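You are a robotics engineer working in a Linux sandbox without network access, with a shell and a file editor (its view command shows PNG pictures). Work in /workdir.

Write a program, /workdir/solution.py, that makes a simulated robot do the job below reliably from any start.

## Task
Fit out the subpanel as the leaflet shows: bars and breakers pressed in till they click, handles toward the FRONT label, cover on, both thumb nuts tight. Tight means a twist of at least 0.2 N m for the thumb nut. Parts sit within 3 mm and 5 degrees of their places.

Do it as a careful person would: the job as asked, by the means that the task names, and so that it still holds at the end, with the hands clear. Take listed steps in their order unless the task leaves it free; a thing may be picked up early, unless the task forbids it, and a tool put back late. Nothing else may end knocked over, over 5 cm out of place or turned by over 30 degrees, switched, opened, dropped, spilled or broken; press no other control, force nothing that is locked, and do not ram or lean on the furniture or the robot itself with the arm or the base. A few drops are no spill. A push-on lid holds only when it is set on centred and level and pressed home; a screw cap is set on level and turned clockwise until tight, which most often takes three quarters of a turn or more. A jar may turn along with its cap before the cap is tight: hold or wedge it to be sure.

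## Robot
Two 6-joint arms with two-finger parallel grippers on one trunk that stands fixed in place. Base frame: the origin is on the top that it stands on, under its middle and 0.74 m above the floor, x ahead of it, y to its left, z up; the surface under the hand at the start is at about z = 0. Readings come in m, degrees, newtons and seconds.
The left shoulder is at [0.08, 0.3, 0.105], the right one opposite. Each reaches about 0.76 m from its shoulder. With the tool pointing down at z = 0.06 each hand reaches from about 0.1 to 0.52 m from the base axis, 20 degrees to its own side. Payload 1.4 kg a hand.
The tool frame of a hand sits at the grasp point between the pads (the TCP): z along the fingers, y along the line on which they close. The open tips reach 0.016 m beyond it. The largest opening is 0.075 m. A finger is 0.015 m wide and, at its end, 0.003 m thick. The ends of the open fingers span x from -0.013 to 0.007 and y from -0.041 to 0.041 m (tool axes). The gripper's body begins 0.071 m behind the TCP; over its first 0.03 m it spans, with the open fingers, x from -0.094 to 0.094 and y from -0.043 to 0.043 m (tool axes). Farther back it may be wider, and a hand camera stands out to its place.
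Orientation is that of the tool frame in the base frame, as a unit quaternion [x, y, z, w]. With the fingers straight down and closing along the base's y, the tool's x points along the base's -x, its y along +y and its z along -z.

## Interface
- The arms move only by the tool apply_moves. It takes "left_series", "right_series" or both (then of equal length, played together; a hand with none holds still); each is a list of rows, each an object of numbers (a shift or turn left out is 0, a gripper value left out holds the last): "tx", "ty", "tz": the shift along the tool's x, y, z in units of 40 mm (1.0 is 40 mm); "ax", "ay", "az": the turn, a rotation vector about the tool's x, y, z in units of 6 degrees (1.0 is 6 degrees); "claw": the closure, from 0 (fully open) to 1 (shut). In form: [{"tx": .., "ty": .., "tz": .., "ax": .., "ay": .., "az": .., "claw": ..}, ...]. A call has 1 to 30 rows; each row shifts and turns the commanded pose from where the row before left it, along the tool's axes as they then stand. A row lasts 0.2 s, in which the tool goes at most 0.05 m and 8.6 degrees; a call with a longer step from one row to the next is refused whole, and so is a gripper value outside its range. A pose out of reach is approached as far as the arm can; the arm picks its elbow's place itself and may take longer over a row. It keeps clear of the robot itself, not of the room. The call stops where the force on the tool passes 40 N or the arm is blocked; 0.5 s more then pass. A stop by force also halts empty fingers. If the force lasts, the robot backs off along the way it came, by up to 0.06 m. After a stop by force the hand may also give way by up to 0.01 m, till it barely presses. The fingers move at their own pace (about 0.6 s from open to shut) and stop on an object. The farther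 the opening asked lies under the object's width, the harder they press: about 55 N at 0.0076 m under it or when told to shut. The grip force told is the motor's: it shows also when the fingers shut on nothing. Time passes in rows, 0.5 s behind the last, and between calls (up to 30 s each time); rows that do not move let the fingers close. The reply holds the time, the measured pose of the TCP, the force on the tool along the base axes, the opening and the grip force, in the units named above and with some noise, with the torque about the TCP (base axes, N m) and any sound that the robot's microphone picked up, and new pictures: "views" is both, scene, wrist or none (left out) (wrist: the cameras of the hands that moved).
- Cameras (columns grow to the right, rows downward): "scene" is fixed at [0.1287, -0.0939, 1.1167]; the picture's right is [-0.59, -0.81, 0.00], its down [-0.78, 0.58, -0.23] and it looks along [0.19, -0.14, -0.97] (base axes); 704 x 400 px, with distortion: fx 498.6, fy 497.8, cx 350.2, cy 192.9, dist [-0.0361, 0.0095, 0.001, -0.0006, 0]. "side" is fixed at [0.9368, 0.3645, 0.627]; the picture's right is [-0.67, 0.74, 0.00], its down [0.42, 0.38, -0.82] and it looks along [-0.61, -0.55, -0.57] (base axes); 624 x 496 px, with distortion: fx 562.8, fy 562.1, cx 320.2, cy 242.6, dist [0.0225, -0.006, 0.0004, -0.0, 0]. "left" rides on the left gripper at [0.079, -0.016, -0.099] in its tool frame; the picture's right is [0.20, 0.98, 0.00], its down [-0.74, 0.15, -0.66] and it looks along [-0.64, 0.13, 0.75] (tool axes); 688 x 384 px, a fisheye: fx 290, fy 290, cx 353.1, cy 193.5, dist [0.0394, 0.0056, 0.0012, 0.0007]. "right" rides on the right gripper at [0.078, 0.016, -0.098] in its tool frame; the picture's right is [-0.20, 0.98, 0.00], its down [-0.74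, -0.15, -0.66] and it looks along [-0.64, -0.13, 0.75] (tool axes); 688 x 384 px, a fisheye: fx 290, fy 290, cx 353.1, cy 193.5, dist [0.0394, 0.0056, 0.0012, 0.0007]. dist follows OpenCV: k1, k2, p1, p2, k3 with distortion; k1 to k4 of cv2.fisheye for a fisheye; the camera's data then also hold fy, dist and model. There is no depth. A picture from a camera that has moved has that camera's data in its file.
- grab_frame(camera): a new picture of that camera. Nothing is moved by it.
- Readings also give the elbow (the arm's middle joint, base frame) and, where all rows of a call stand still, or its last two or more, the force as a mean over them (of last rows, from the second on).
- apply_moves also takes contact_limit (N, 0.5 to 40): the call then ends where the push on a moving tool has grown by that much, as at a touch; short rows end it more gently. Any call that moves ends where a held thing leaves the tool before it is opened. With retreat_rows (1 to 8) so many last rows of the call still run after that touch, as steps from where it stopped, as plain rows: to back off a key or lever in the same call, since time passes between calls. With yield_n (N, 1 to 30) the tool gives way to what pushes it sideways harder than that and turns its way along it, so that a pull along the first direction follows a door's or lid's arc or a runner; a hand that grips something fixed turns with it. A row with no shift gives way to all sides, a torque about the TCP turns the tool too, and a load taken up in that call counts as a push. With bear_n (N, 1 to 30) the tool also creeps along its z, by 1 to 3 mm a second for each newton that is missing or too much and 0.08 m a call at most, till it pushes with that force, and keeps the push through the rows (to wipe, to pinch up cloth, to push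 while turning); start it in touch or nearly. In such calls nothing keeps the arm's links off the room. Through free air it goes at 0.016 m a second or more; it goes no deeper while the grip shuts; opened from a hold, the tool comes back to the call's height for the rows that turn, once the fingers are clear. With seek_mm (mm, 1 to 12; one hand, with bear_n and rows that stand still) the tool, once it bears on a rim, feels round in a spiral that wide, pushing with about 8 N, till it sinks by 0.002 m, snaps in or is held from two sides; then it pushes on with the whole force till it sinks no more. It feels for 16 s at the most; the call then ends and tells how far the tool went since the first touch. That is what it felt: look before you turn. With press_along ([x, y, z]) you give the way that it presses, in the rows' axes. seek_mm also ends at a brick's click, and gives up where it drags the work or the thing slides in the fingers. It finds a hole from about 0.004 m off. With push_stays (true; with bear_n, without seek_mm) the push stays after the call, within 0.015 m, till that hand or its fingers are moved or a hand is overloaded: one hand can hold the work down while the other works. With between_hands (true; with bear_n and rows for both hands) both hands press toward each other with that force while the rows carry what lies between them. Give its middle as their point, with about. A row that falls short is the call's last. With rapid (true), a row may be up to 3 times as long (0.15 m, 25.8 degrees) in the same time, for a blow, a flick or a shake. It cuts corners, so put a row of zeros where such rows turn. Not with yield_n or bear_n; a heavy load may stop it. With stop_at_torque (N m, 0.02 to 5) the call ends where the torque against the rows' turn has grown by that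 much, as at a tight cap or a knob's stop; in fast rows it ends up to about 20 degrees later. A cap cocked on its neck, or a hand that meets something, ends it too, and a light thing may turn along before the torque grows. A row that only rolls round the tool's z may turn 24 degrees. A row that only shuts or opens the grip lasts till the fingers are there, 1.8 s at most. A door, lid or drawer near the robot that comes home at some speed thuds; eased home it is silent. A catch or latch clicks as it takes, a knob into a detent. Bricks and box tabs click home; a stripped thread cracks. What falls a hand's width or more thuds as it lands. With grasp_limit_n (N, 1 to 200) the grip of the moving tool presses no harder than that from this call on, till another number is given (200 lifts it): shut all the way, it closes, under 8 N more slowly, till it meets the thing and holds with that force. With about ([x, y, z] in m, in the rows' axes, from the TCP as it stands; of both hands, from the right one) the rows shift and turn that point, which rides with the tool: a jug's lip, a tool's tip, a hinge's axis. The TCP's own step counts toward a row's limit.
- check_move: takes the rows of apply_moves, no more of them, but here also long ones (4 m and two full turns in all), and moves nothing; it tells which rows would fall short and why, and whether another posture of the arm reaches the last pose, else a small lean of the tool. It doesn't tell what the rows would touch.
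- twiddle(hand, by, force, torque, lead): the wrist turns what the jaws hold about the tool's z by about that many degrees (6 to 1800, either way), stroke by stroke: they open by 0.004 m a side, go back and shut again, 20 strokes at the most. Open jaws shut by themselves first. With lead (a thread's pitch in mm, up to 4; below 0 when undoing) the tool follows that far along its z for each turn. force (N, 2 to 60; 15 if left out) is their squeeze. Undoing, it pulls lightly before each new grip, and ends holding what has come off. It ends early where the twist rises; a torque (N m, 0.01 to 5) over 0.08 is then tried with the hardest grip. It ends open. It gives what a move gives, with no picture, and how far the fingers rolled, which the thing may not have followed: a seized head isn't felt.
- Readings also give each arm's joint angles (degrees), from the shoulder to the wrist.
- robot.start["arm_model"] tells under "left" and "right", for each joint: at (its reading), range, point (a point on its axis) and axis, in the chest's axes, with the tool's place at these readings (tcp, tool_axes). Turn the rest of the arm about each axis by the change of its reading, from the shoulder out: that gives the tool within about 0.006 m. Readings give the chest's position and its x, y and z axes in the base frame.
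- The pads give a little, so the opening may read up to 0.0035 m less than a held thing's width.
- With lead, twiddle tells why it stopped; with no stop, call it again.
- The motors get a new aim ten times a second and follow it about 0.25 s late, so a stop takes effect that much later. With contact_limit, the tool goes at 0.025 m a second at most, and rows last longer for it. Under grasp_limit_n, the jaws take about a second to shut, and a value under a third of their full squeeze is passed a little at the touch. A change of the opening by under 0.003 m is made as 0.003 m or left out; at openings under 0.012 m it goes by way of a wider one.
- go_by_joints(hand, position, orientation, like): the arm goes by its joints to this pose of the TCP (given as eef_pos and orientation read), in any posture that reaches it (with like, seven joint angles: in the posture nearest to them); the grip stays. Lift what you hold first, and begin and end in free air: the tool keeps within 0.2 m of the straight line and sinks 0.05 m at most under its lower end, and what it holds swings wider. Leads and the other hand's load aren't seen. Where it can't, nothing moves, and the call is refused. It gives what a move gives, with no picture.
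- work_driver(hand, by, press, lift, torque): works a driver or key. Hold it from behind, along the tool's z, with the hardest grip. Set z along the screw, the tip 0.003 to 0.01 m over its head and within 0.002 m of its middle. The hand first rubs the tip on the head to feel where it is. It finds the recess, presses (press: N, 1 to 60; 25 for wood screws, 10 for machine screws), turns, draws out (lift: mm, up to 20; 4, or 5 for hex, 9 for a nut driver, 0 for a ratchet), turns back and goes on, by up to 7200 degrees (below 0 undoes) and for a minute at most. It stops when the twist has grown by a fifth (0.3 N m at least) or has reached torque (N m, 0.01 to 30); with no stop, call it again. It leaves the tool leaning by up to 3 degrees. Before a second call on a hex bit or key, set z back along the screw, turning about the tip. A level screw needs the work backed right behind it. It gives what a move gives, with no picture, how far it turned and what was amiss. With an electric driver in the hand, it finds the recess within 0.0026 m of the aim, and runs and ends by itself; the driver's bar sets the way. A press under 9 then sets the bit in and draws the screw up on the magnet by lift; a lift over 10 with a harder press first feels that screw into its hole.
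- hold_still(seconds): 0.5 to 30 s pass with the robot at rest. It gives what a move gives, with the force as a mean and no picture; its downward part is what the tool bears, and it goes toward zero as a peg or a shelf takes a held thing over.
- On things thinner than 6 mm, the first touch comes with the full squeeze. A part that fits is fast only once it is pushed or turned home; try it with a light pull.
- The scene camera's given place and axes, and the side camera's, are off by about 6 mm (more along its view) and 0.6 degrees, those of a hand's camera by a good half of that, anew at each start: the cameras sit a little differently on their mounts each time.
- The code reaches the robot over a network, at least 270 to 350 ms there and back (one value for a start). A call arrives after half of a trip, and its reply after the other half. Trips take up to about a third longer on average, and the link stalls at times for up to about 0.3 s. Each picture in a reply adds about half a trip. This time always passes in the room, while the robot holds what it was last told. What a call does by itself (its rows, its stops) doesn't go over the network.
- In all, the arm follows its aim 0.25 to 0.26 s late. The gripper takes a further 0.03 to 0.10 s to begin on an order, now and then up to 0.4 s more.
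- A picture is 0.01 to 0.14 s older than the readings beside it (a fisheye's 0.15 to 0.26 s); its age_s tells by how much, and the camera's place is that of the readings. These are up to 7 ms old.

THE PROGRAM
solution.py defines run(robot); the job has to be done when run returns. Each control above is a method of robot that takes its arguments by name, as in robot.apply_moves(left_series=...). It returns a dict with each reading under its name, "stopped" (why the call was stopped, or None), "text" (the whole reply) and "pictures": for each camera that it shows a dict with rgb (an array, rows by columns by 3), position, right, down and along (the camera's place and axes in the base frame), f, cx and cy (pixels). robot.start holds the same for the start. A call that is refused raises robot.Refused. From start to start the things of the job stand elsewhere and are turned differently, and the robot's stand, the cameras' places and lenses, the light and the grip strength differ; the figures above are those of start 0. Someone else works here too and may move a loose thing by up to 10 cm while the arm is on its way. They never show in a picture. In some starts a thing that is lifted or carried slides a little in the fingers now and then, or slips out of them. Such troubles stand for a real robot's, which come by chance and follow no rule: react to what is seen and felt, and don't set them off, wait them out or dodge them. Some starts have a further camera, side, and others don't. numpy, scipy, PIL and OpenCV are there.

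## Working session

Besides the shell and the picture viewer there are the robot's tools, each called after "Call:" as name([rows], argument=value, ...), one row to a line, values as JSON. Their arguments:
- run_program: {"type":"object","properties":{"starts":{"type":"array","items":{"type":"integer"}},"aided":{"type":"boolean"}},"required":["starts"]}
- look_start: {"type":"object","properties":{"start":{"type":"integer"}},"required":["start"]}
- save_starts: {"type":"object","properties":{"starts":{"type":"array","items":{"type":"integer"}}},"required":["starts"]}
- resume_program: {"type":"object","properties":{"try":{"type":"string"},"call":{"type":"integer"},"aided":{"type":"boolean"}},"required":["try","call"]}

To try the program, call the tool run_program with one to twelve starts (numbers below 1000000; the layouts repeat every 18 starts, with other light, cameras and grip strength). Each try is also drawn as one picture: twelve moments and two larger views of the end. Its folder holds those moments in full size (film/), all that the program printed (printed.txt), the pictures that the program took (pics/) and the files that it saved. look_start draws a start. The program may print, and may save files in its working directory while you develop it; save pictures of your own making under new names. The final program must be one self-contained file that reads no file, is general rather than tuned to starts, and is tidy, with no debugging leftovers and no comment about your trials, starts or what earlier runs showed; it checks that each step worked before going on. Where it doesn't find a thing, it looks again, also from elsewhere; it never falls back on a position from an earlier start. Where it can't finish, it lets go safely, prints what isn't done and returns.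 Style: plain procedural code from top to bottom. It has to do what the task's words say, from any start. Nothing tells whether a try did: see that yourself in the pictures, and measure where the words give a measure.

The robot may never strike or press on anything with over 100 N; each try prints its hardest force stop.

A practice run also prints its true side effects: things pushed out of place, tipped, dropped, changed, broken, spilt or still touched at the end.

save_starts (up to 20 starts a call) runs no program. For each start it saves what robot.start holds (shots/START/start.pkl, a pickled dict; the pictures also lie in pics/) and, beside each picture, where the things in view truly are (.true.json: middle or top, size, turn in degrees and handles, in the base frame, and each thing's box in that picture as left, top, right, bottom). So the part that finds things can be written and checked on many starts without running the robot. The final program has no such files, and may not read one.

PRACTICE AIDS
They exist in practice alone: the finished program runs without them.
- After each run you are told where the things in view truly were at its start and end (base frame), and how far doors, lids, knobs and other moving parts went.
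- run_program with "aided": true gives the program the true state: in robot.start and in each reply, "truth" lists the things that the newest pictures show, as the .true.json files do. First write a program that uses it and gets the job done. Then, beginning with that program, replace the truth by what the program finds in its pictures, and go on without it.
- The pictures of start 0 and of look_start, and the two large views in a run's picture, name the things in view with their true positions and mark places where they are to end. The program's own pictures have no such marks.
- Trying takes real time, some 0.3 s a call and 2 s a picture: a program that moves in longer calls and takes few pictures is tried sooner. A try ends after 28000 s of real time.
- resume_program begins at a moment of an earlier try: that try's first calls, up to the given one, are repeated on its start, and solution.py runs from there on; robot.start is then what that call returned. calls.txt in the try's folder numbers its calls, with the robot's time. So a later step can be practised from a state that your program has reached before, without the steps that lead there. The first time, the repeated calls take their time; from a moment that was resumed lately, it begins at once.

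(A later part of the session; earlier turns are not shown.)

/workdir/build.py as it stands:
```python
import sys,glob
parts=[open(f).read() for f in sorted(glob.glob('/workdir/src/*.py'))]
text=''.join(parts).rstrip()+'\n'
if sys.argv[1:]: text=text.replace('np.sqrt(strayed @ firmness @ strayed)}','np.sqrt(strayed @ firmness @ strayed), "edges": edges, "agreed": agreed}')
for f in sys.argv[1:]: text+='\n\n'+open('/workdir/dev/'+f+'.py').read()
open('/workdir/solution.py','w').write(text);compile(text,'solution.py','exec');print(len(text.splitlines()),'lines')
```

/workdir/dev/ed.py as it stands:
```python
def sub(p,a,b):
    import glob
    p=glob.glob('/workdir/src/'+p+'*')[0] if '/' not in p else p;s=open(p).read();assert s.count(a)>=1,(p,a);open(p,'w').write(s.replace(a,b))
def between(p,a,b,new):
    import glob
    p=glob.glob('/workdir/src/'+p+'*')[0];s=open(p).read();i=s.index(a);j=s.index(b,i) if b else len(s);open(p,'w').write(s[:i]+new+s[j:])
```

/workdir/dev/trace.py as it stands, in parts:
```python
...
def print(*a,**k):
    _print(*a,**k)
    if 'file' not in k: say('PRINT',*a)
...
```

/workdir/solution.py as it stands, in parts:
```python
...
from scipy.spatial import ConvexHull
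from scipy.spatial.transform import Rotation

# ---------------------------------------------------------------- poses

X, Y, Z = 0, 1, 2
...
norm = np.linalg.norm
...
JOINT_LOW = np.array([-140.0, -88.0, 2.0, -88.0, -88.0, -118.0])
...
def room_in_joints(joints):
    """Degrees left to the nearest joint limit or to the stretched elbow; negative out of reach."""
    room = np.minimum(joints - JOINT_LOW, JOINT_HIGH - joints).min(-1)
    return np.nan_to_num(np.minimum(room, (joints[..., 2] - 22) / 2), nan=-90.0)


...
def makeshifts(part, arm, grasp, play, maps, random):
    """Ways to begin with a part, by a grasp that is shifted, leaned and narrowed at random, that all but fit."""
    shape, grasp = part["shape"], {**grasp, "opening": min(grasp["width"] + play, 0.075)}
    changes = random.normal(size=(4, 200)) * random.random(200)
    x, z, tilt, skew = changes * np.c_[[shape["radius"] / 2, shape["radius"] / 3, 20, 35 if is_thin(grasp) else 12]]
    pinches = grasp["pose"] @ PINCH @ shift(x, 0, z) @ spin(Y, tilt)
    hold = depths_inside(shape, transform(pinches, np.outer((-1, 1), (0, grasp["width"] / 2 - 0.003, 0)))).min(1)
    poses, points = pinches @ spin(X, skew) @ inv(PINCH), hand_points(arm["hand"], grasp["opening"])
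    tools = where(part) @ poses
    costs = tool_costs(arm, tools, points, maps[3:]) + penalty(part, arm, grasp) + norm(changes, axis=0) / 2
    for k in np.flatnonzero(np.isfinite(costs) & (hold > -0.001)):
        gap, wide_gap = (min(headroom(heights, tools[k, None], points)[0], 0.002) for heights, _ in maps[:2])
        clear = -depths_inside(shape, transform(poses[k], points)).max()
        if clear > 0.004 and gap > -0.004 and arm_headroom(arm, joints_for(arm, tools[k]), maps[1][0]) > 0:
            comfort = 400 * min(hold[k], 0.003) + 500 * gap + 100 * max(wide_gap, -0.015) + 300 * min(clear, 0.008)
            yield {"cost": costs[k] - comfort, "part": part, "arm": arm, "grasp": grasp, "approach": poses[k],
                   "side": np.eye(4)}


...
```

View /workdir/v/ends.png

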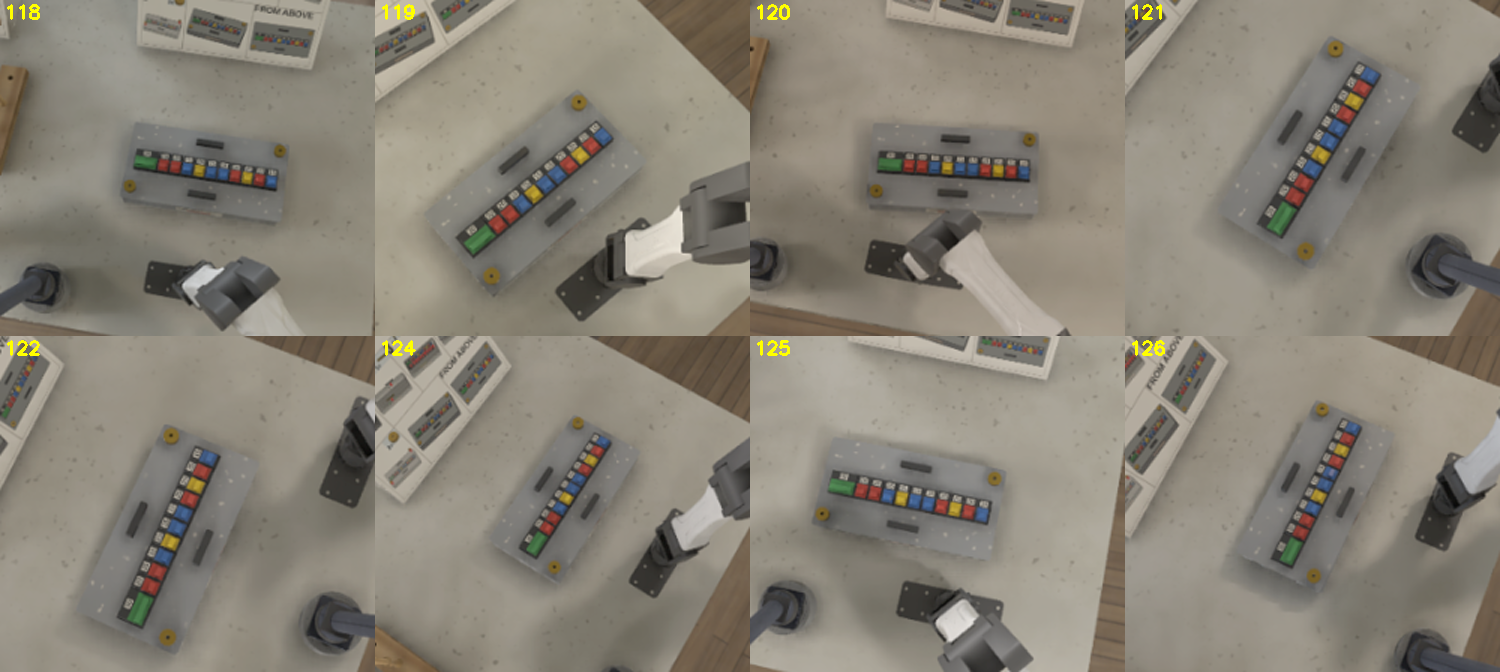

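```bash
cd /workdir; cat src/65_finding.py src/67_fallen.py | head -c 29000
```

```text
# ---------------------------------------------------------------- finding things

POLE = np.array([-0.02, 0.0])


def stances_for(kind):
    """The poses in which a thing can rest on the table, the usual ones first."""
    turns = [np.eye(4)]
    if kind in PAINT:
        turns += [spin(Y, 90), spin(Y, -90), spin(X, 90), spin(X, -90)]
    elif kind in BARS:
        turns += [spin(X, 90), spin(X, 180), spin(Y, 90), spin(Y, -90)]
    elif kind == "nut":
        turns += [spin(X, 180), spin(Y, 90)]
    corners = [transform(turn, SHAPES[kind]["points"]) for turn in turns]
    return [shift(*-(c.max(0) + c.min(0))[:2] / 2, -c[:, Z].min()) @ turn for turn, c in zip(turns, corners)]


def levelled(pose, stance):
    """The pose flat on the table, in this stance, that is nearest to a pose."""
    level = pose @ inv(stance)
    return shift(*level[:2, 3]) @ spin(Z, np.degrees(np.arctan2(level[1, 0], level[0, 0]))) @ stance


def is_round(kind, pose):
    """Whether a thing that rests so looks the same however it is turned on the table."""
    return kind == "nut" and abs(pose[Z, Z]) > 0.7


STANCES = {kind: stances_for(kind) for kind in SHAPES}


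def tint_of(colours):
    light = colours.mean(-1, keepdims=True)
    return (colours - light) / (light + 0.15)


def misfit(seen, colour):
    """From 0 to 1: how unlike a colour, in light or shade, are the colours seen (relative to the table's)."""
    wanted = np.asarray(colour, np.float32) / np.float32(TABLE)
    light, wanted_light = seen.mean(-1, keepdims=True), wanted.mean(-1, keepdims=True)
    tint, wanted_tint = tint_of(seen), tint_of(wanted)
    share = (tint * wanted_tint).sum(-1, keepdims=True) / ((wanted_tint ** 2).sum(-1, keepdims=True) + 1e-6)
    off_tint = norm(tint - np.clip(share, 0.55, 1.3) * wanted_tint, axis=-1)
    lighter = np.log((light + 0.1) / (wanted_light + 0.1))
    off_light = np.maximum(-lighter - 0.65, (lighter - 0.25) * (wanted_light < 0.5))[..., 0]
    return np.clip(np.maximum((off_tint - 0.08) / 0.22, off_light / 0.3), 0, 1)


def robot_spheres(camera):
    """Centres, in the camera's frame, and radii of spheres that cover the robot, save the camera's own hand."""
    spheres = [(*POLE, 0.02, 0.065)]
    for hand, arm in arms.items():
        chain = [link[:3, 3] for link in arm["parent"]["pose"] @ np.array(links(hand, arm["joints"]))]
        spheres += [(x, 0.3 * SIDE[hand] + y, 0, 0.035) for x in (0.025, 0.06) for y in np.linspace(-0.09, 0.09, 7)]
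        joints = [chain[0] * (1, 1, 0), *chain[1:5]][:4 if camera["parent"] is arm else 5]
        spheres += [(*p, 0.06) for a, b in zip(joints, joints[1:]) for p in np.linspace(a, b, 7)]
        if camera["parent"] is not arm:
            spheres += [(*p, 0.025) for p in transform(where(arm), hand_points(hand, arm["width"])[::2])]
    spheres = np.array(spheres)
    centres = transform(inv(where(camera)), spheres[:, :3])
    outside = norm(centres, axis=1) > 1.2 * spheres[:, 3]
    return centres[outside], spheres[outside, 3]


def compare(picture, camera, without=()):
    """Set a picture against what is known: for each pixel, its colour and how far that is unexplained."""
    height, width = picture["rgb"].shape[:2]
    pixels = np.stack(np.meshgrid(np.arange(width), np.arange(height)), -1).reshape(-1, 2).astype(float)
    rays, scene, eye = sight_lines(picture, pixels), scenery(camera, without), where(camera)
    depth, body, _, colour, _ = map(np.concatenate, zip(*(cast(scene, some) for some in np.array_split(rays, 12))))
    places = transform(eye, rays * depth[:, None])
    shown = in_picture(picture, pixels, 1) & (np.abs(places[:, :2] - (0.4, 0)) < (0.5, 0.85)).all(1)
    shown &= ~np.isin(body, range(len(arms)))
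    for sphere in zip(*robot_spheres(camera)):
        shown &= ~passes_near(rays, sphere[0][None], sphere[1])[:, 0]
    colours = cv2.GaussianBlur(picture["rgb"].astype(np.float32), (0, 0), 0.7).reshape(-1, 3)
    bare = colours[shown & (body < 0) & (np.abs(places[:, :2] - (0.3, 0)) < (0.25, 0.4)).all(1)]
    bare = bare if len(bare) > 500 else colours
    low, high = np.quantile(bare.sum(1), (0.5, 0.85))
    seen = colours / np.median(bare[(bare.sum(1) >= low) & (bare.sum(1) <= high)], 0)
    odd = misfit(seen, colour * np.where(body < 0, 1.15, 1)[:, None]) * shown
    return {"picture": picture, "camera": camera, "scene": scene, "eye": eye, "size": (height, width),
            "rays": rays, "depth": depth, "body": body, "shown": shown, "seen": seen, "odd": odd,
            "grain": max(1.5, 0.0035 * picture["f"] / eye[Z, 3]), "merits": {}}


def top_view(shape, stance):
    """Some points of a shape that show from above, their colours, and a ring round it at its foot and top."""
    corners = transform(stance, shape["points"])
    spots = np.random.default_rng(0).uniform(corners.min(0), corners.max(0), (1500, 3))
    eye = shift(z=3.0) @ DOWN
    rays = transform(inv(eye), spots)
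    rays /= norm(rays, axis=1, keepdims=True)
    coarse = {"shape": assemble([s for s in shape["solids"] if s["radius"] > 0.009])}
    depth, body, _, colour, _ = cast({"table": inv(eye), "bodies": [(coarse, inv(eye) @ stance)]}, rays)
    chosen = []
    for paint in np.unique(colour[body == 0], axis=0):
        alike = np.flatnonzero((body == 0) & (colour == paint).all(1))
        chosen += list(alike[:round(np.sqrt(len(alike)) * 0.8)])
    points = transform(eye, rays[chosen] * depth[chosen, None])
    grid = np.array(list(itertools.product((-1, -0.5, 0, 0.5, 1), repeat=2)))
    border = grid[(np.abs(grid) == 1).sum(1) == 1] * (corners.max(0)[:2] + 0.006)
    rings = [np.c_[border, np.full(len(border), z)] for z in (0, np.median(points[:, Z]))]
    return np.concatenate([points, *rings]), colour[chosen]


def pixel_numbers(view, points):
    """Where points of the base frame fall in a view's arrays; the corner pixel stands for all outside."""
    pixels = np.rint(project(view["picture"], transform(inv(view["eye"]), points))).astype(int)
    return np.where(in_picture(view["picture"], pixels, 1), pixels @ (1, view["size"][1]), 0)


def free_of_solids(view, margin):
    """Which pixels lie more than a margin from every known thing and from every patch of plainly odd colour."""
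    taken = ((view["body"] >= 0) | (view["odd"] > 0.9) | ~view["shown"]).reshape(view["size"]).astype(np.uint8)
    taken = cv2.morphologyEx(taken, cv2.MORPH_OPEN, np.ones((int(2 * view["grain"]) | 1,) * 2))
    return cv2.dilate(taken, np.ones((int(2 * margin) | 1,) * 2)) == 0


def busy(view):
    """From 0 to 1 for each pixel on the open table: how much fine detail it has."""
    light, grain = view["seen"].mean(1).reshape(view["size"]).astype(np.float32), view["grain"]
    soft = cv2.GaussianBlur(light, (0, 0), grain)
    detail = cv2.GaussianBlur(np.abs(light - soft) / (soft + 0.1), (0, 0), grain / 2)
    return (np.clip(detail / 0.06, 0, 1) * free_of_solids(view, 2 * grain)).ravel()


def silvery(view):
    """From 0 to 1 for each pixel on the open table: how clearly it is in a narrow streak that is bluer than around."""
    colours, grain = 150 * view["seen"].reshape(*view["size"], 3).astype(np.float32), view["grain"]
    blue = cv2.GaussianBlur(blueness(colours), (0, 0), grain / 3) * free_of_solids(view, 3)
    blue -= cv2.morphologyEx(blue, cv2.MORPH_OPEN, np.ones((int(7 * grain) | 1,) * 2))
    return (np.clip((blue - 0.01) / 0.03, 0, 1) * free_of_solids(view, 3)).ravel()


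def merit(view, colour):
    """For each pixel, how much speaks for a new surface of this colour there."""
    colour = tuple(colour)
    if colour not in view["merits"]:
        news = 0.2 * busy(view) + 0.9 * silvery(view) if colour == SILVER else view["odd"]
        view["merits"][colour] = (news - 1.6 * misfit(view["seen"], colour)) * view["shown"]
    return view["merits"][colour]


def rough_scores(view, guess, poses):
    """How well the colours seen suit a guess's top view at each of these poses: 1 at best."""
    points, colours = guess["top"]
    numbers = pixel_numbers(view, transform(poses, points).reshape(-1, 3)).reshape(len(poses), -1).T
    inside = sum(merit(view, colour)[row] for colour, row in zip(colours, numbers))
    around = np.maximum(merit(view, guess["main colour"])[numbers[len(colours):]], 0).reshape(2, -1, len(poses))
    return inside / len(guess["telling"]) - 0.8 * around.min(0).mean(0)


def guesses_for(view, kind, shape, stance, places):
    """The places and turns at which a thing in this stance might lie, judged by colour alone."""
    points, colours = top_view(shape, stance)
    telling = np.flatnonzero((misfit(colours / TABLE, TABLE) > 0.5) | (kind == "silver") & (colours == SILVER).all(1))
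    anchor = telling[norm(points[telling, :2], axis=1).argmin()]
    guess = {"kind": kind, "shape": shape, "stance": stance, "top": (points, colours), "telling": telling,
             "main colour": np.median(colours[telling], 0)}
    anchors = np.c_[places, np.full(len(places), points[anchor, Z])]
    places = places[merit(view, colours[anchor])[pixel_numbers(view, anchors)] > 0.4]
    if not len(places):
        return []
    count = 1 if is_round(kind, stance) else 72 if shape["radius"] > 0.1 else 36
    turns = spin(Z, np.arange(count) * 360 / count) @ shift(*-points[anchor, :2])
    scores = np.block([[rough_scores(view, guess, shift(*some.T) @ turn)
                        for some in np.array_split(places, len(places) // 2000 + 1)] for turn in turns])
    guesses = []
    for quarter in np.array_split(np.arange(count), min(count, 4)):
        best, turn = scores[quarter].max(0), quarter[scores[quarter].argmax(0)]
        for _ in range(14):
            i = best.argmax()
            if best[i] > 0.25:
                guesses.append({**guess, "pose": shift(*places[i]) @ turns[turn[i]], "score": best[i]})
                best[norm(places - places[i], axis=1) < 0.02] = 0
    return guesses


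def cover_up(view, shape, pose):
    """The pixels at which a shape with this pose in the camera would show, with its depth and colour there."""
    near = np.flatnonzero(passes_near(view["rays"], transform(pose, shape["middle"])[None], shape["radius"])[:, 0])
    alone = {**view["scene"], "bodies": [({"shape": shape}, pose)]}
    depth, body, part, colour, normal = cast(alone, view["rays"][near])
    colour[shape["radii"][part] * view["picture"]["f"] < 3 * depth] = shape["solids"][0]["colour"]
    colour[(colour == SILVER).all(1) & (normal @ view["scene"]["table"][:3, Z] < 0.7)] = TABLE
    shows = (body == 0) & (depth < view["depth"][near]) & view["shown"][near]
    return near[shows], depth[shows], colour[shows], shows.sum() / max((body == 0).sum(), 1)


def try_guess(view, guess):
    """Fit a guess's edges, then reckon how much of the picture it explains. None if too little of it shows."""
    pose = guess["pose"] @ guess["stance"]
    turn = 0.01 if is_round(guess["kind"], pose) else 3 if guess["shape"]["radius"] > 0.1 else 6
    prior = on_table(pose, 3.5, turn) + spread(1.5, 1.5, 1.5, 0.7, 0.7, 0.7)
    fit = fit_pose(view["picture"], view["scene"], guess, inv(view["eye"]) @ pose, prior)
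    if not fit:
        return None
    pixels, depth, colour, share = cover_up(view, guess["shape"], fit["pose"])
    corners = project(view["picture"], transform(fit["pose"], guess["shape"]["points"]))
    if share * in_picture(view["picture"], corners).mean() ** 2 < 0.65:
        return None
    wrong = misfit(view["seen"][pixels], colour)
    gains, telling = view["odd"][pixels] - wrong, misfit(colour / TABLE, TABLE)
    if guess["kind"] == "silver":
        telling = (colour == SILVER).all(1)
        gains = telling * (1.6 * np.maximum(merit(view, SILVER)[pixels], 0) - 0.6)
    return {**guess, **fit, "pixels": pixels, "depth": depth, "wrong": wrong,
            "gain": gains.sum(), "telling": telling.sum()}


def times_refuted(kind, pose):
    return sum(other == kind and norm(place - pose[:2, 3]) < 0.03 for other, place in room["refuted"])


def is_convincing(view, found):
    """Whether a find fits well enough and stands clear of the known things.

    It has to fit the better the odder its stance is, the farther it lies from the enclosure and the arms, and where
    it lies deep in other clutter, such as a leaflet with its pictures of the parts. Silver may mirror any colour.
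    """
    shape, pose = found["shape"], levelled(view["eye"] @ found["pose"], found["stance"])
    needed = {"enclosure": 0.42, "cover": 0.55, "silver": 0.45}.get(found["kind"], 0.66)
    needed += 0.12 * (likelihood(found) == 0) + 0.05 * times_refuted(found["kind"], pose)
    if enclosure():
        needed += max(1.5 * (norm((pose - where(enclosure()))[:2, 3]) - 0.45), 3 * (reach_to(pose[:2, 3]) - 0.56), 0)
    if found["kind"] in (*BARS, "nut"):
        needed += 0.3 * (room["depth in clutter"][cells(pose[:3, 3])] > 0.023)
    if found["kind"] in ("enclosure", "cover"):
        coloured = found["wrong"].mean() < 0.35
    else:
        coloured = found["gain"] > 0.4 * found["telling"]
    if not coloured:
        needed += 0.15 if found["kind"] == "silver" else np.inf
    core = 0.7 * shape["points"] + 0.3 * shape["middle"]
    under = map_things()[cells(transform(pose, core))]
    return found["support"] > needed and np.mean(under > 0.004) < 0.25


def identify(view, kind, pose):
    """Breakers differ only on top: the colour, and the turn from this pose in the camera, that suit the view best."""
    options = [(kind, 0)] + [(other, turn) for other in sorted(set(wanted_kinds())) for turn in (0, 180)
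                             if kind in PAINT and family(other) == family(kind)]
    gains = []
    for other, turn in options:
        pixels, _, colour, _ = cover_up(view, SHAPES[other], pose @ spin(Z, turn))
        gains.append((view["odd"][pixels] - misfit(view["seen"][pixels], colour)).sum())
    gains[0] += 5 + 0.002 * len(pixels)
    return options[np.argmax(gains)]


def adopt(view, found):
    """Add a find to the known things, set flat on the table, and mark its pixels as explained."""
    kind, turn = identify(view, found["kind"], found["pose"])
    pose = levelled(view["eye"] @ found["pose"], found["stance"]) @ spin(Z, turn)
    thing = next((t for t in things if t["kind"] == kind and t["lost"] and not t["seated"]), None)
    if thing is None:
        thing = new_frame(None, pose, MODEL_ERROR, kind=kind, shape=SHAPES[kind], lost=True, seated=False, failures=[])
        things.append(thing)
    reset_frame(thing, None, pose, on_table(pose, 8, 0.01 if is_round(kind, pose) else 3))
    thing["fallen"] = False
    for other in things:
        other["lost"] &= other is not thing and not (other["parent"] is thing and other["seated"])
    room["ground"].append(pose[:2, 3])
    sight(view["picture"], view["camera"], thing)
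    view["scene"] = scenery(view["camera"])
    for key, values in (("odd", found["wrong"]), ("depth", found["depth"]), ("body", len(things) + 1)):
        view[key][found["pixels"]] = values
    view["merits"] = {}
    return thing


def loose_parts():
    return [t for t in things if not t["lost"] and not t["seated"] and t["kind"] != "enclosure"]


def family(kind):
    """The narrow breakers differ in little but their handles' colour, so one may be taken for another."""
    return "breaker" if kind in PAINT and kind != "green" else kind


def wanted_kinds():
    return [seat["kind"] for seat in seats if not seat["part"]]


def missing_kinds():
    """The kinds of which something may yet have to be found."""
    known, wanted = [family(part["kind"]) for part in loose_parts()], wanted_kinds()
    short = {kind for kind in wanted if known.count(family(kind)) < [*map(family, wanted)].count(family(kind))}
    return sorted(short) + ["enclosure"] * (not enclosure())


def enclosure():
    return next((t for t in things if t["kind"] == "enclosure" and not t["lost"]), None)


def places_around(middle, reach, step):
    spans = [np.arange(m - r, m + r, step) for m, r in zip(middle, np.broadcast_to(reach, 2))]
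    return np.stack(np.meshgrid(*spans), -1).reshape(-1, 2)


def likelihood(guess):
    """Parts mostly stand upright, sometimes lie on a side, and only seldom rest otherwise."""
    x, y, z = np.round(guess["stance"][Z, :3])
    on_side = x if guess["kind"] in PAINT else y * (guess["kind"] in BARS)
    return 1.0 if z > 0 else 0.5 * abs(on_side)


def may_rest(kind, stance):
    """Whether a stance is worth looking for: the odd ones once a part was lost, a bar on end only if it was left so."""
    lost = [where(thing) for thing in things if thing["lost"] and thing["kind"] == kind]
    if kind in BARS and abs(stance[Z, X]) > 0.9:
        return any(pose[Z, :3] @ stance[Z, :3] > 0.9 for pose in lost)
    return bool(lost) or len(room["in vain"]) > 20 or likelihood({"kind": kind, "stance": stance}) > 0


def all_guesses(view, kinds, places):
    return [guess for kind in sorted(set(kinds)) for stance in STANCES[kind] if may_rest(kind, stance)
            for guess in guesses_for(view, kind, SHAPES[kind], stance, places)]


def promise(guess):
    return guess["score"] + 0.5 * likelihood(guess)


def find(view, kinds, places):
    """Look among these places for missing things of these kinds, the plainest first."""
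    guesses = all_guesses(view, set(kinds) & set(missing_kinds()), places)
    for _ in range(20):
        guesses = [g for g in guesses if g["kind"] in missing_kinds() and g["score"] > 0.25]
        guesses.sort(key=promise, reverse=True)
        if not guesses:
            return
        reach = 0.4 * guesses[0]["shape"]["radius"] + 0.006
        near = [g for g in guesses if norm(g["pose"][:2, 3] - guesses[0]["pose"][:2, 3]) < reach]
        rivals = [g for k, g in enumerate(near) if sum(other["stance"] is g["stance"] for other in near[:k]) < 2][:8]
        guesses = [g for g in guesses if not any(g is rival for rival in rivals)]
        finds = [found for found in (try_guess(view, rival) for rival in rivals) if found]
        size = max([len(found["pixels"]) for found in finds], default=1)
        best = max(finds, key=lambda f: f["gain"] / size + f["support"] + 0.2 * likelihood(f), default=None)
        if best and is_convincing(view, best):
            adopt(view, best)
            for guess in guesses:
                guess["score"] = rough_scores(view, guess, guess["pose"][None])[0]


# ---------------------------------------------------------------- finding a part that has fallen onto other things
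# It may lie in any pose, so many poses are tried, and improved, against several views at once.

TUMBLED = spread(2, 2, 2, 3, 3, 3)
VIEW_ERROR = spread(0.8, 0.8, 0.8, 0.4, 0.4, 0.4)


def aspect(picture, shape, turn, random):
    """How a shape looks when turned so: points on its faces, with colour and area, and points on its edges."""
    distance = 0.15 + 2 * shape["radius"]
    pose = shift(z=distance) @ turn @ shift(*-shape["middle"])
    frame, background = {"shape": shape}, {"table": shift(z=9.0) @ DOWN, "bodies": []}
    rays = np.c_[random.uniform(-1, 1, (2500, 2)) * shape["radius"], np.full(2500, distance)]
    rays /= norm(rays, axis=1, keepdims=True)
    depth, body, _, colour, _ = cast({**background, "bodies": [(frame, pose)]}, rays)
    hits = np.flatnonzero(body == 0)
    share = (colour[hits, :1] == colour[hits, 0]).sum(1) ** 0.5
    chosen = random.choice(len(hits), 48, p=1 / share / (1 / share).sum())
    areas = share[chosen] / share[chosen].sum() * 4 * len(hits) / len(rays)
    chosen, edges = hits[chosen], outline(picture, background, frame, pose, 1.5)
    rim = random.choice(len(edges["points"]), 64, len(edges["points"]) < 64)
    return {"way": turn[Z, :3], "faces": transform(inv(pose), rays[chosen] * depth[chosen, None]), "areas": areas,
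            "colours": colour[chosen], "edges": edges["points"][rim], "across": edges["across"][rim] @ turn[:2, :3]}


def aspects_of(picture, shape):
    """The aspects of a shape from all round, with its colours numbered. Areas go by its radius."""
    random, steps = np.random.default_rng(0), np.arange(0.5, 160)
    turns = spin(X, np.degrees(np.arccos(1 - steps / 80))) @ spin(Z, 137.5 * steps)
    every = [aspect(picture, shape, turn, random) for turn in turns]
    aspects = {key: np.array([one[key] for one in every]) for key in every[0]}
    palette, numbers = np.unique(aspects["colours"].reshape(-1, 3), axis=0, return_inverse=True)
    return {**aspects, "palette": palette, "colours": numbers.reshape(len(turns), -1), "shape": shape}


def is_paint(colours):
    return (np.asarray(colours)[..., None, :] == list(PAINT.values())).all(-1).any(-1)


def blurred(view, palette, blur):
    """A view with the merit of each colour, and the slope of the brightness, at every pixel and at this blur."""
    merits = [(view["odd"] - 1.6 * misfit(view["seen"], colour)) * view["shown"] for colour in palette]
    merits = [cv2.GaussianBlur(np.float32(sharp).reshape(view["size"]), (0, 0), blur / 2).ravel() for sharp in merits]
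    slopes = colour_slopes({"rgb": view["picture"]["rgb"]}, blur).reshape(-1, 2, 4)[..., :3].sum(-1)
    return {**view, "merits": np.array(merits), "slopes": slopes}


def meet_view(view, points):
    """The pixels of points given in the camera's frame, their numbers in the view, and which of them would show."""
    pixels = project(view["picture"], points)
    numbers = np.where(in_picture(view["picture"], pixels, 1), np.rint(pixels).astype(int) @ (1, view["size"][1]), 0)
    return pixels, numbers, view["shown"][numbers] & (norm(points, axis=-1) < view["depth"][numbers] + 0.004)


def agreement(view, aspects, poses):
    """For each pose of a part: how far its colours explain a blurred view, and its edges are found there."""
    poses = inv(view["eye"]) @ poses
    ways = np.einsum("ki,kij->kj", transform(poses, [aspects["shape"]["middle"]])[:, 0], poses[:, :3, :3])
    k = (ways @ aspects["way"].T).argmax(1)
    _, numbers, shows = meet_view(view, transform(poses, aspects["faces"][k]))
    weights = aspects["areas"][k] * (1 + 2 * is_paint(aspects["palette"]))[aspects["colours"][k]]
    explained = (view["merits"][aspects["colours"][k], numbers] * shows * weights).sum(1)
    pixels, numbers, shows = meet_view(view, transform(poses, aspects["edges"][k]))
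    across = project(view["picture"], transform(poses, aspects["edges"][k] + 0.001 * aspects["across"][k])) - pixels
    slopes = view["slopes"][numbers]
    sharpness = np.abs((slopes * across).sum(-1)) / (norm(across, axis=-1) + 1e-9)
    found = np.minimum(sharpness / 0.3, 1) * (sharpness / (norm(slopes, axis=-1) + 1e-9)) ** 4
    return explained + ((1.4 * found - 0.4) * shows).mean(1)


def pose_scores(views, aspects, poses):
    return np.concatenate([np.mean([agreement(view, aspects, some) for view in views], 0)
                           for some in np.array_split(poses, len(poses) // 1000 + 1)])


def random_turns(random, sigmas):
    """Pure turns, each by a random rotation vector of about this size in degrees."""
    turns = np.tile(np.eye(4), (len(sigmas), 1, 1))
    turns[:, :3, :3] = Rotation.from_rotvec(random.normal(size=(len(sigmas), 3)) * sigmas, degrees=True).as_matrix()
    return turns


def marked_poses(views, aspects, colour, place, rounds, random):
    """Poses, any way round, that rest on what is known around a place and have a colour where the views show it."""
    spots = places_around(place, 0.14, 0.004)
    spots = np.concatenate([np.c_[spots, np.full(len(spots), z)] for z in np.arange(0.002, 0.12, 0.004)])
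    votes = np.zeros(len(spots))
    for view in views:
        _, numbers, shows = meet_view(view, transform(inv(view["eye"]), spots))
        votes += np.maximum(blurred(view, [colour], 3)["merits"][0, numbers], -0.3) * shows
    spots = spots[np.argsort(-votes)]
    marks = aspects["faces"][(aspects["palette"][aspects["colours"]] == colour).all(-1)]
    points, heights = random.choice(aspects["faces"].reshape(-1, 3), 150), map_things()
    lowest, highest = -widen(-heights, 0.004), widen(heights, 0.008)
    for _ in range(rounds):
        poses = (shift(*spots[(600 * random.random(2000) ** 2).astype(int)].T)
                 @ random_turns(random, np.full((2000, 3), 500)) @ shift(*-random.choice(marks, 2000).T))
        yield poses[(headroom(lowest, poses, points) > -0.007) & (headroom(highest, poses, points) < 0.008)]


def first_poses(views, aspects, part, place, random):
    """Poses to begin with: some that go by the part's colours, and some that are much as it last was."""
    poses = list(marked_poses(views, aspects, part["shape"]["solids"][0]["colour"], place, 20, random))
    if part["kind"] in PAINT:
        poses += marked_poses(views, aspects, PAINT[part["kind"]], place, 20, random)
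    points, heights = random.choice(aspects["faces"].reshape(-1, 3), 150), map_things()
    for _ in range(20):
        moves = shift(*(place - where(part)[:2, 3] + 0.05 * random.normal(size=(400, 2))).T)
        poses += [moves @ where(part) @ random_turns(random, np.tile((18, 8, 15), (400, 1)))]
        poses[-1][:, Z, 3] -= headroom(heights, poses[-1], points)
    return np.concatenate(poses)


def distinct(poses, shape):
    """The poses, less those that are much like an earlier one."""
    marks = transform(poses, shape["middle"] + shape["radius"] * np.eye(4, 3)).reshape(len(poses), -1)
    return poses[np.sort(np.unique(np.round(marks / (0.4 * shape["radius"])), axis=0, return_index=True)[1])]


def likely_poses(views, part, place):
    """Some poses of a lost part, around a place, that suit the views well; and their scores."""
    random, shape = np.random.default_rng(len(room["refuted"])), part["shape"]
    aspects = aspects_of(views[-1]["picture"], shape)
    poses = first_poses(views, aspects, part, place, random)
    for count, variants, rounds, blur in ((400, 8, 4, 5), (130, 12, 6, 3), (40, 20, 8, 2), (10, 40, 10, 1.3)):
        soft = [blurred(view, aspects["palette"], blur) for view in views]
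        poses = distinct(poses[np.argsort(-pose_scores(soft, aspects, poses))], shape)[:count]
        for _ in range(rounds):
            tries = np.repeat(poses, variants, 0)
            sizes = 0.0012 * blur * random.random((len(tries), 1)) * (random.random((len(tries), 6)) < 0.5)
            sizes[::variants] = 0
            pivots = shift(*random.choice(shape["points"], len(tries)).T)
            turns = pivots @ random_turns(random, np.degrees(sizes[:, 3:] / shape["radius"])) @ inv(pivots)
            tries = tries @ shift(*random.normal(0, sizes[:, :3]).T) @ turns
            scores = pose_scores(soft, aspects, tries).reshape(-1, variants)
            poses = tries[np.arange(len(poses)) * variants + scores.argmax(1)]
    return poses, scores.max(1)


def polished(views, part, pose):
    """Fit a pose to one view after another. Returns it, and how far its edges and its paint are found in them."""
    shape, prior, evidence = part["shape"], 2 * TUMBLED, 0.0
    views = sorted(views, key=lambda v: -len(outline(v["picture"], v["scene"], part, inv(v["eye"]) @ pose)["points"]))
    for number, view in enumerate(views[:3] + views):
        fit = fit_pose(view["picture"], view["scene"], part, inv(view["eye"]) @ pose, prior + VIEW_ERROR)
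        if fit and number < 3:
            pose, prior = view["eye"] @ fit["pose"], fit["posterior"] + VIEW_ERROR
        elif fit:
            pixels, _, colour, _ = cover_up(view, shape, fit["pose"])
            paint = (view["odd"][pixels] - misfit(view["seen"][pixels], colour)) @ is_paint(colour)
            size = shape["radius"] * view["picture"]["f"] / norm(transform(fit["pose"], shape["middle"]))
            evidence += (fit["count"] * (fit["support"] - 0.4) + 30 * paint / size) / size
    return pose, evidence / len(views)


def likeliest_pose(whole, views, part, place):
    """The pose of a lost part that the scene camera's view and the near ones bear out best; and how well they do."""
    poses, scores = likely_poses([whole, *views], part, place)
    pose, evidence = max((polished(views, part, pose) for pose in poses), key=lambda result: result[1])
    return pose, scores.max() + evidence / 2
```

```bash
cd /workdir; cat > /tmp/e2.py <<'E'
exec(open('/workdir/dev/ed.py').read())
sub('75_','    changes = random.normal(size=(4, 200))','    shifts = random.normal(size=(4, 200))')
sub('75_','x, z, tilt, skew = changes *','x, z, tilt, skew = shifts *')
sub('75_','norm(changes, axis=0) / 2','norm(shifts, axis=0) / 2')
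sub('10_','    room = np.minimum(joints - JOINT_LOW','    spare = np.minimum(joints - JOINT_LOW')
sub('10_','np.nan_to_num(np.minimum(room, (joints','np.nan_to_num(np.minimum(spare, (joints')
sub('10_','import Rotation\n\n# ---','import Rotation\n\n\n# ---')
E
python /tmp/e2.py; python build.py; python dev/lint.py; awk 'length>120{print FILENAME": "FNR}' solution.py; diff -r src src_bak_047; grep -n "#" solution.py | grep -v "# ------"; python -c "import solution; print('imports')"; cp solution.py solution_clean_048.py
```

```text
2690 lines
keys once ['left', '_eef_pos', '_orientation', 'position', 'down', 'along', '_width', 'dist', ' ', 'pop', 'tx', 'ty', 'tz', 'ax', 'ay', 'az', 'claw', '_series', 'told', 'wrist', 'breaker', '_wrist_torque']
diff -r src/10_geometry.py src_bak_047/10_geometry.py
16d15
< 
135,136c134,135
<     spare = np.minimum(joints - JOINT_LOW, JOINT_HIGH - joints).min(-1)
<     return np.nan_to_num(np.minimum(spare, (joints[..., 2] - 22) / 2), nan=-90.0)
---
>     room = np.minimum(joints - JOINT_LOW, JOINT_HIGH - joints).min(-1)
>     return np.nan_to_num(np.minimum(room, (joints[..., 2] - 22) / 2), nan=-90.0)
diff -r src/75_planning.py src_bak_047/75_planning.py
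177,178c177,178
<     shifts = random.normal(size=(4, 200)) * random.random(200)
<     x, z, tilt, skew = shifts * np.c_[[shape["radius"] / 2, shape["radius"] / 3, 20, 35 if is_thin(grasp) else 12]]
---
>     changes = random.normal(size=(4, 200)) * random.random(200)
>     x, z, tilt, skew = changes * np.c_[[shape["radius"] / 2, shape["radius"] / 3, 20, 35 if is_thin(grasp) else 12]]
183c183
<     costs = tool_costs(arm, tools, points, maps[3:]) + penalty(part, arm, grasp) + norm(shifts, axis=0) / 2
---
>     costs = tool_costs(arm, tools, points, maps[3:]) + penalty(part, arm, grasp) + norm(changes, axis=0) / 2
86:STIFFNESS = np.radians([80.0, 80.0, 80.0, 10.0, 10.0, 10.0])  # N m per degree
161:# A part's frame: x to the right along the panel, y to the rear, z up from its underside.
267:# Sections of a finger in the tool frame: z, the span in x, and the span in y from its pad outward.
286:# A frame has a pose in its parent (None: the base) and six entries in the filter for that pose's
287:# error. An arm's tool frame also has the joints' errors: for each joint an offset, and gains on
288:# its gravity torque, on the sign of that torque and on the side of its backlash.
771:        "complete view": None,  # the scene camera's last view in which nothing was missing
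772:        "ground": [],  # places where things have been seen to stand
773:        "shunned": [],  # places where setting a part down has failed
774:        "in vain": [],  # places where a look found nothing
775:        "searched": [],  # places that have been looked at from all sides
776:        "refuted": []}  # kinds and places of finds that a closer look did not bear out
1176:        for grasp in nose[:2]:  # higher and off the middle, so that the fingers' flare clears the next breaker
1559:# It may lie in any pose, so many poses are tried, and improved, against several views at once.
1723:TALL = 0.21  # the height taken for what is not seen, and for things that are no part of the job
1953:# A part goes to its seat at once where one grasp suits both ends. Else it is first set down, turned,
1954:# tipped up or nearer, as often as it takes.
1959:PINCH = shift(z=0.011)  # where the fingertips bear, in the tool frame
1961:PLAYS = (0.008, 0.012, 0.017)  # how much wider than a part the fingers may open where there is little room
2304:    aside = where(part)[:3, Z] * (0.01, 0.01, 0) * (not part["fallen"])  # clear of the shoulders of a part that lies
2487:NUT_PERCH = 0.0065  # how high over its seat a nut rests before its thread has taken
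2588:PATIENCE = 24  # moves in a row that may pass without a part getting into its seat
2589:LOOKS_IN_VAIN = 200  # after so many a part is taken to be gone
2616:    goal["aside"] = shift(*circle(0.001 * (tries > 1), 7)[3 * tries % 7])  # in case the camera keeps erring one way
imports
```

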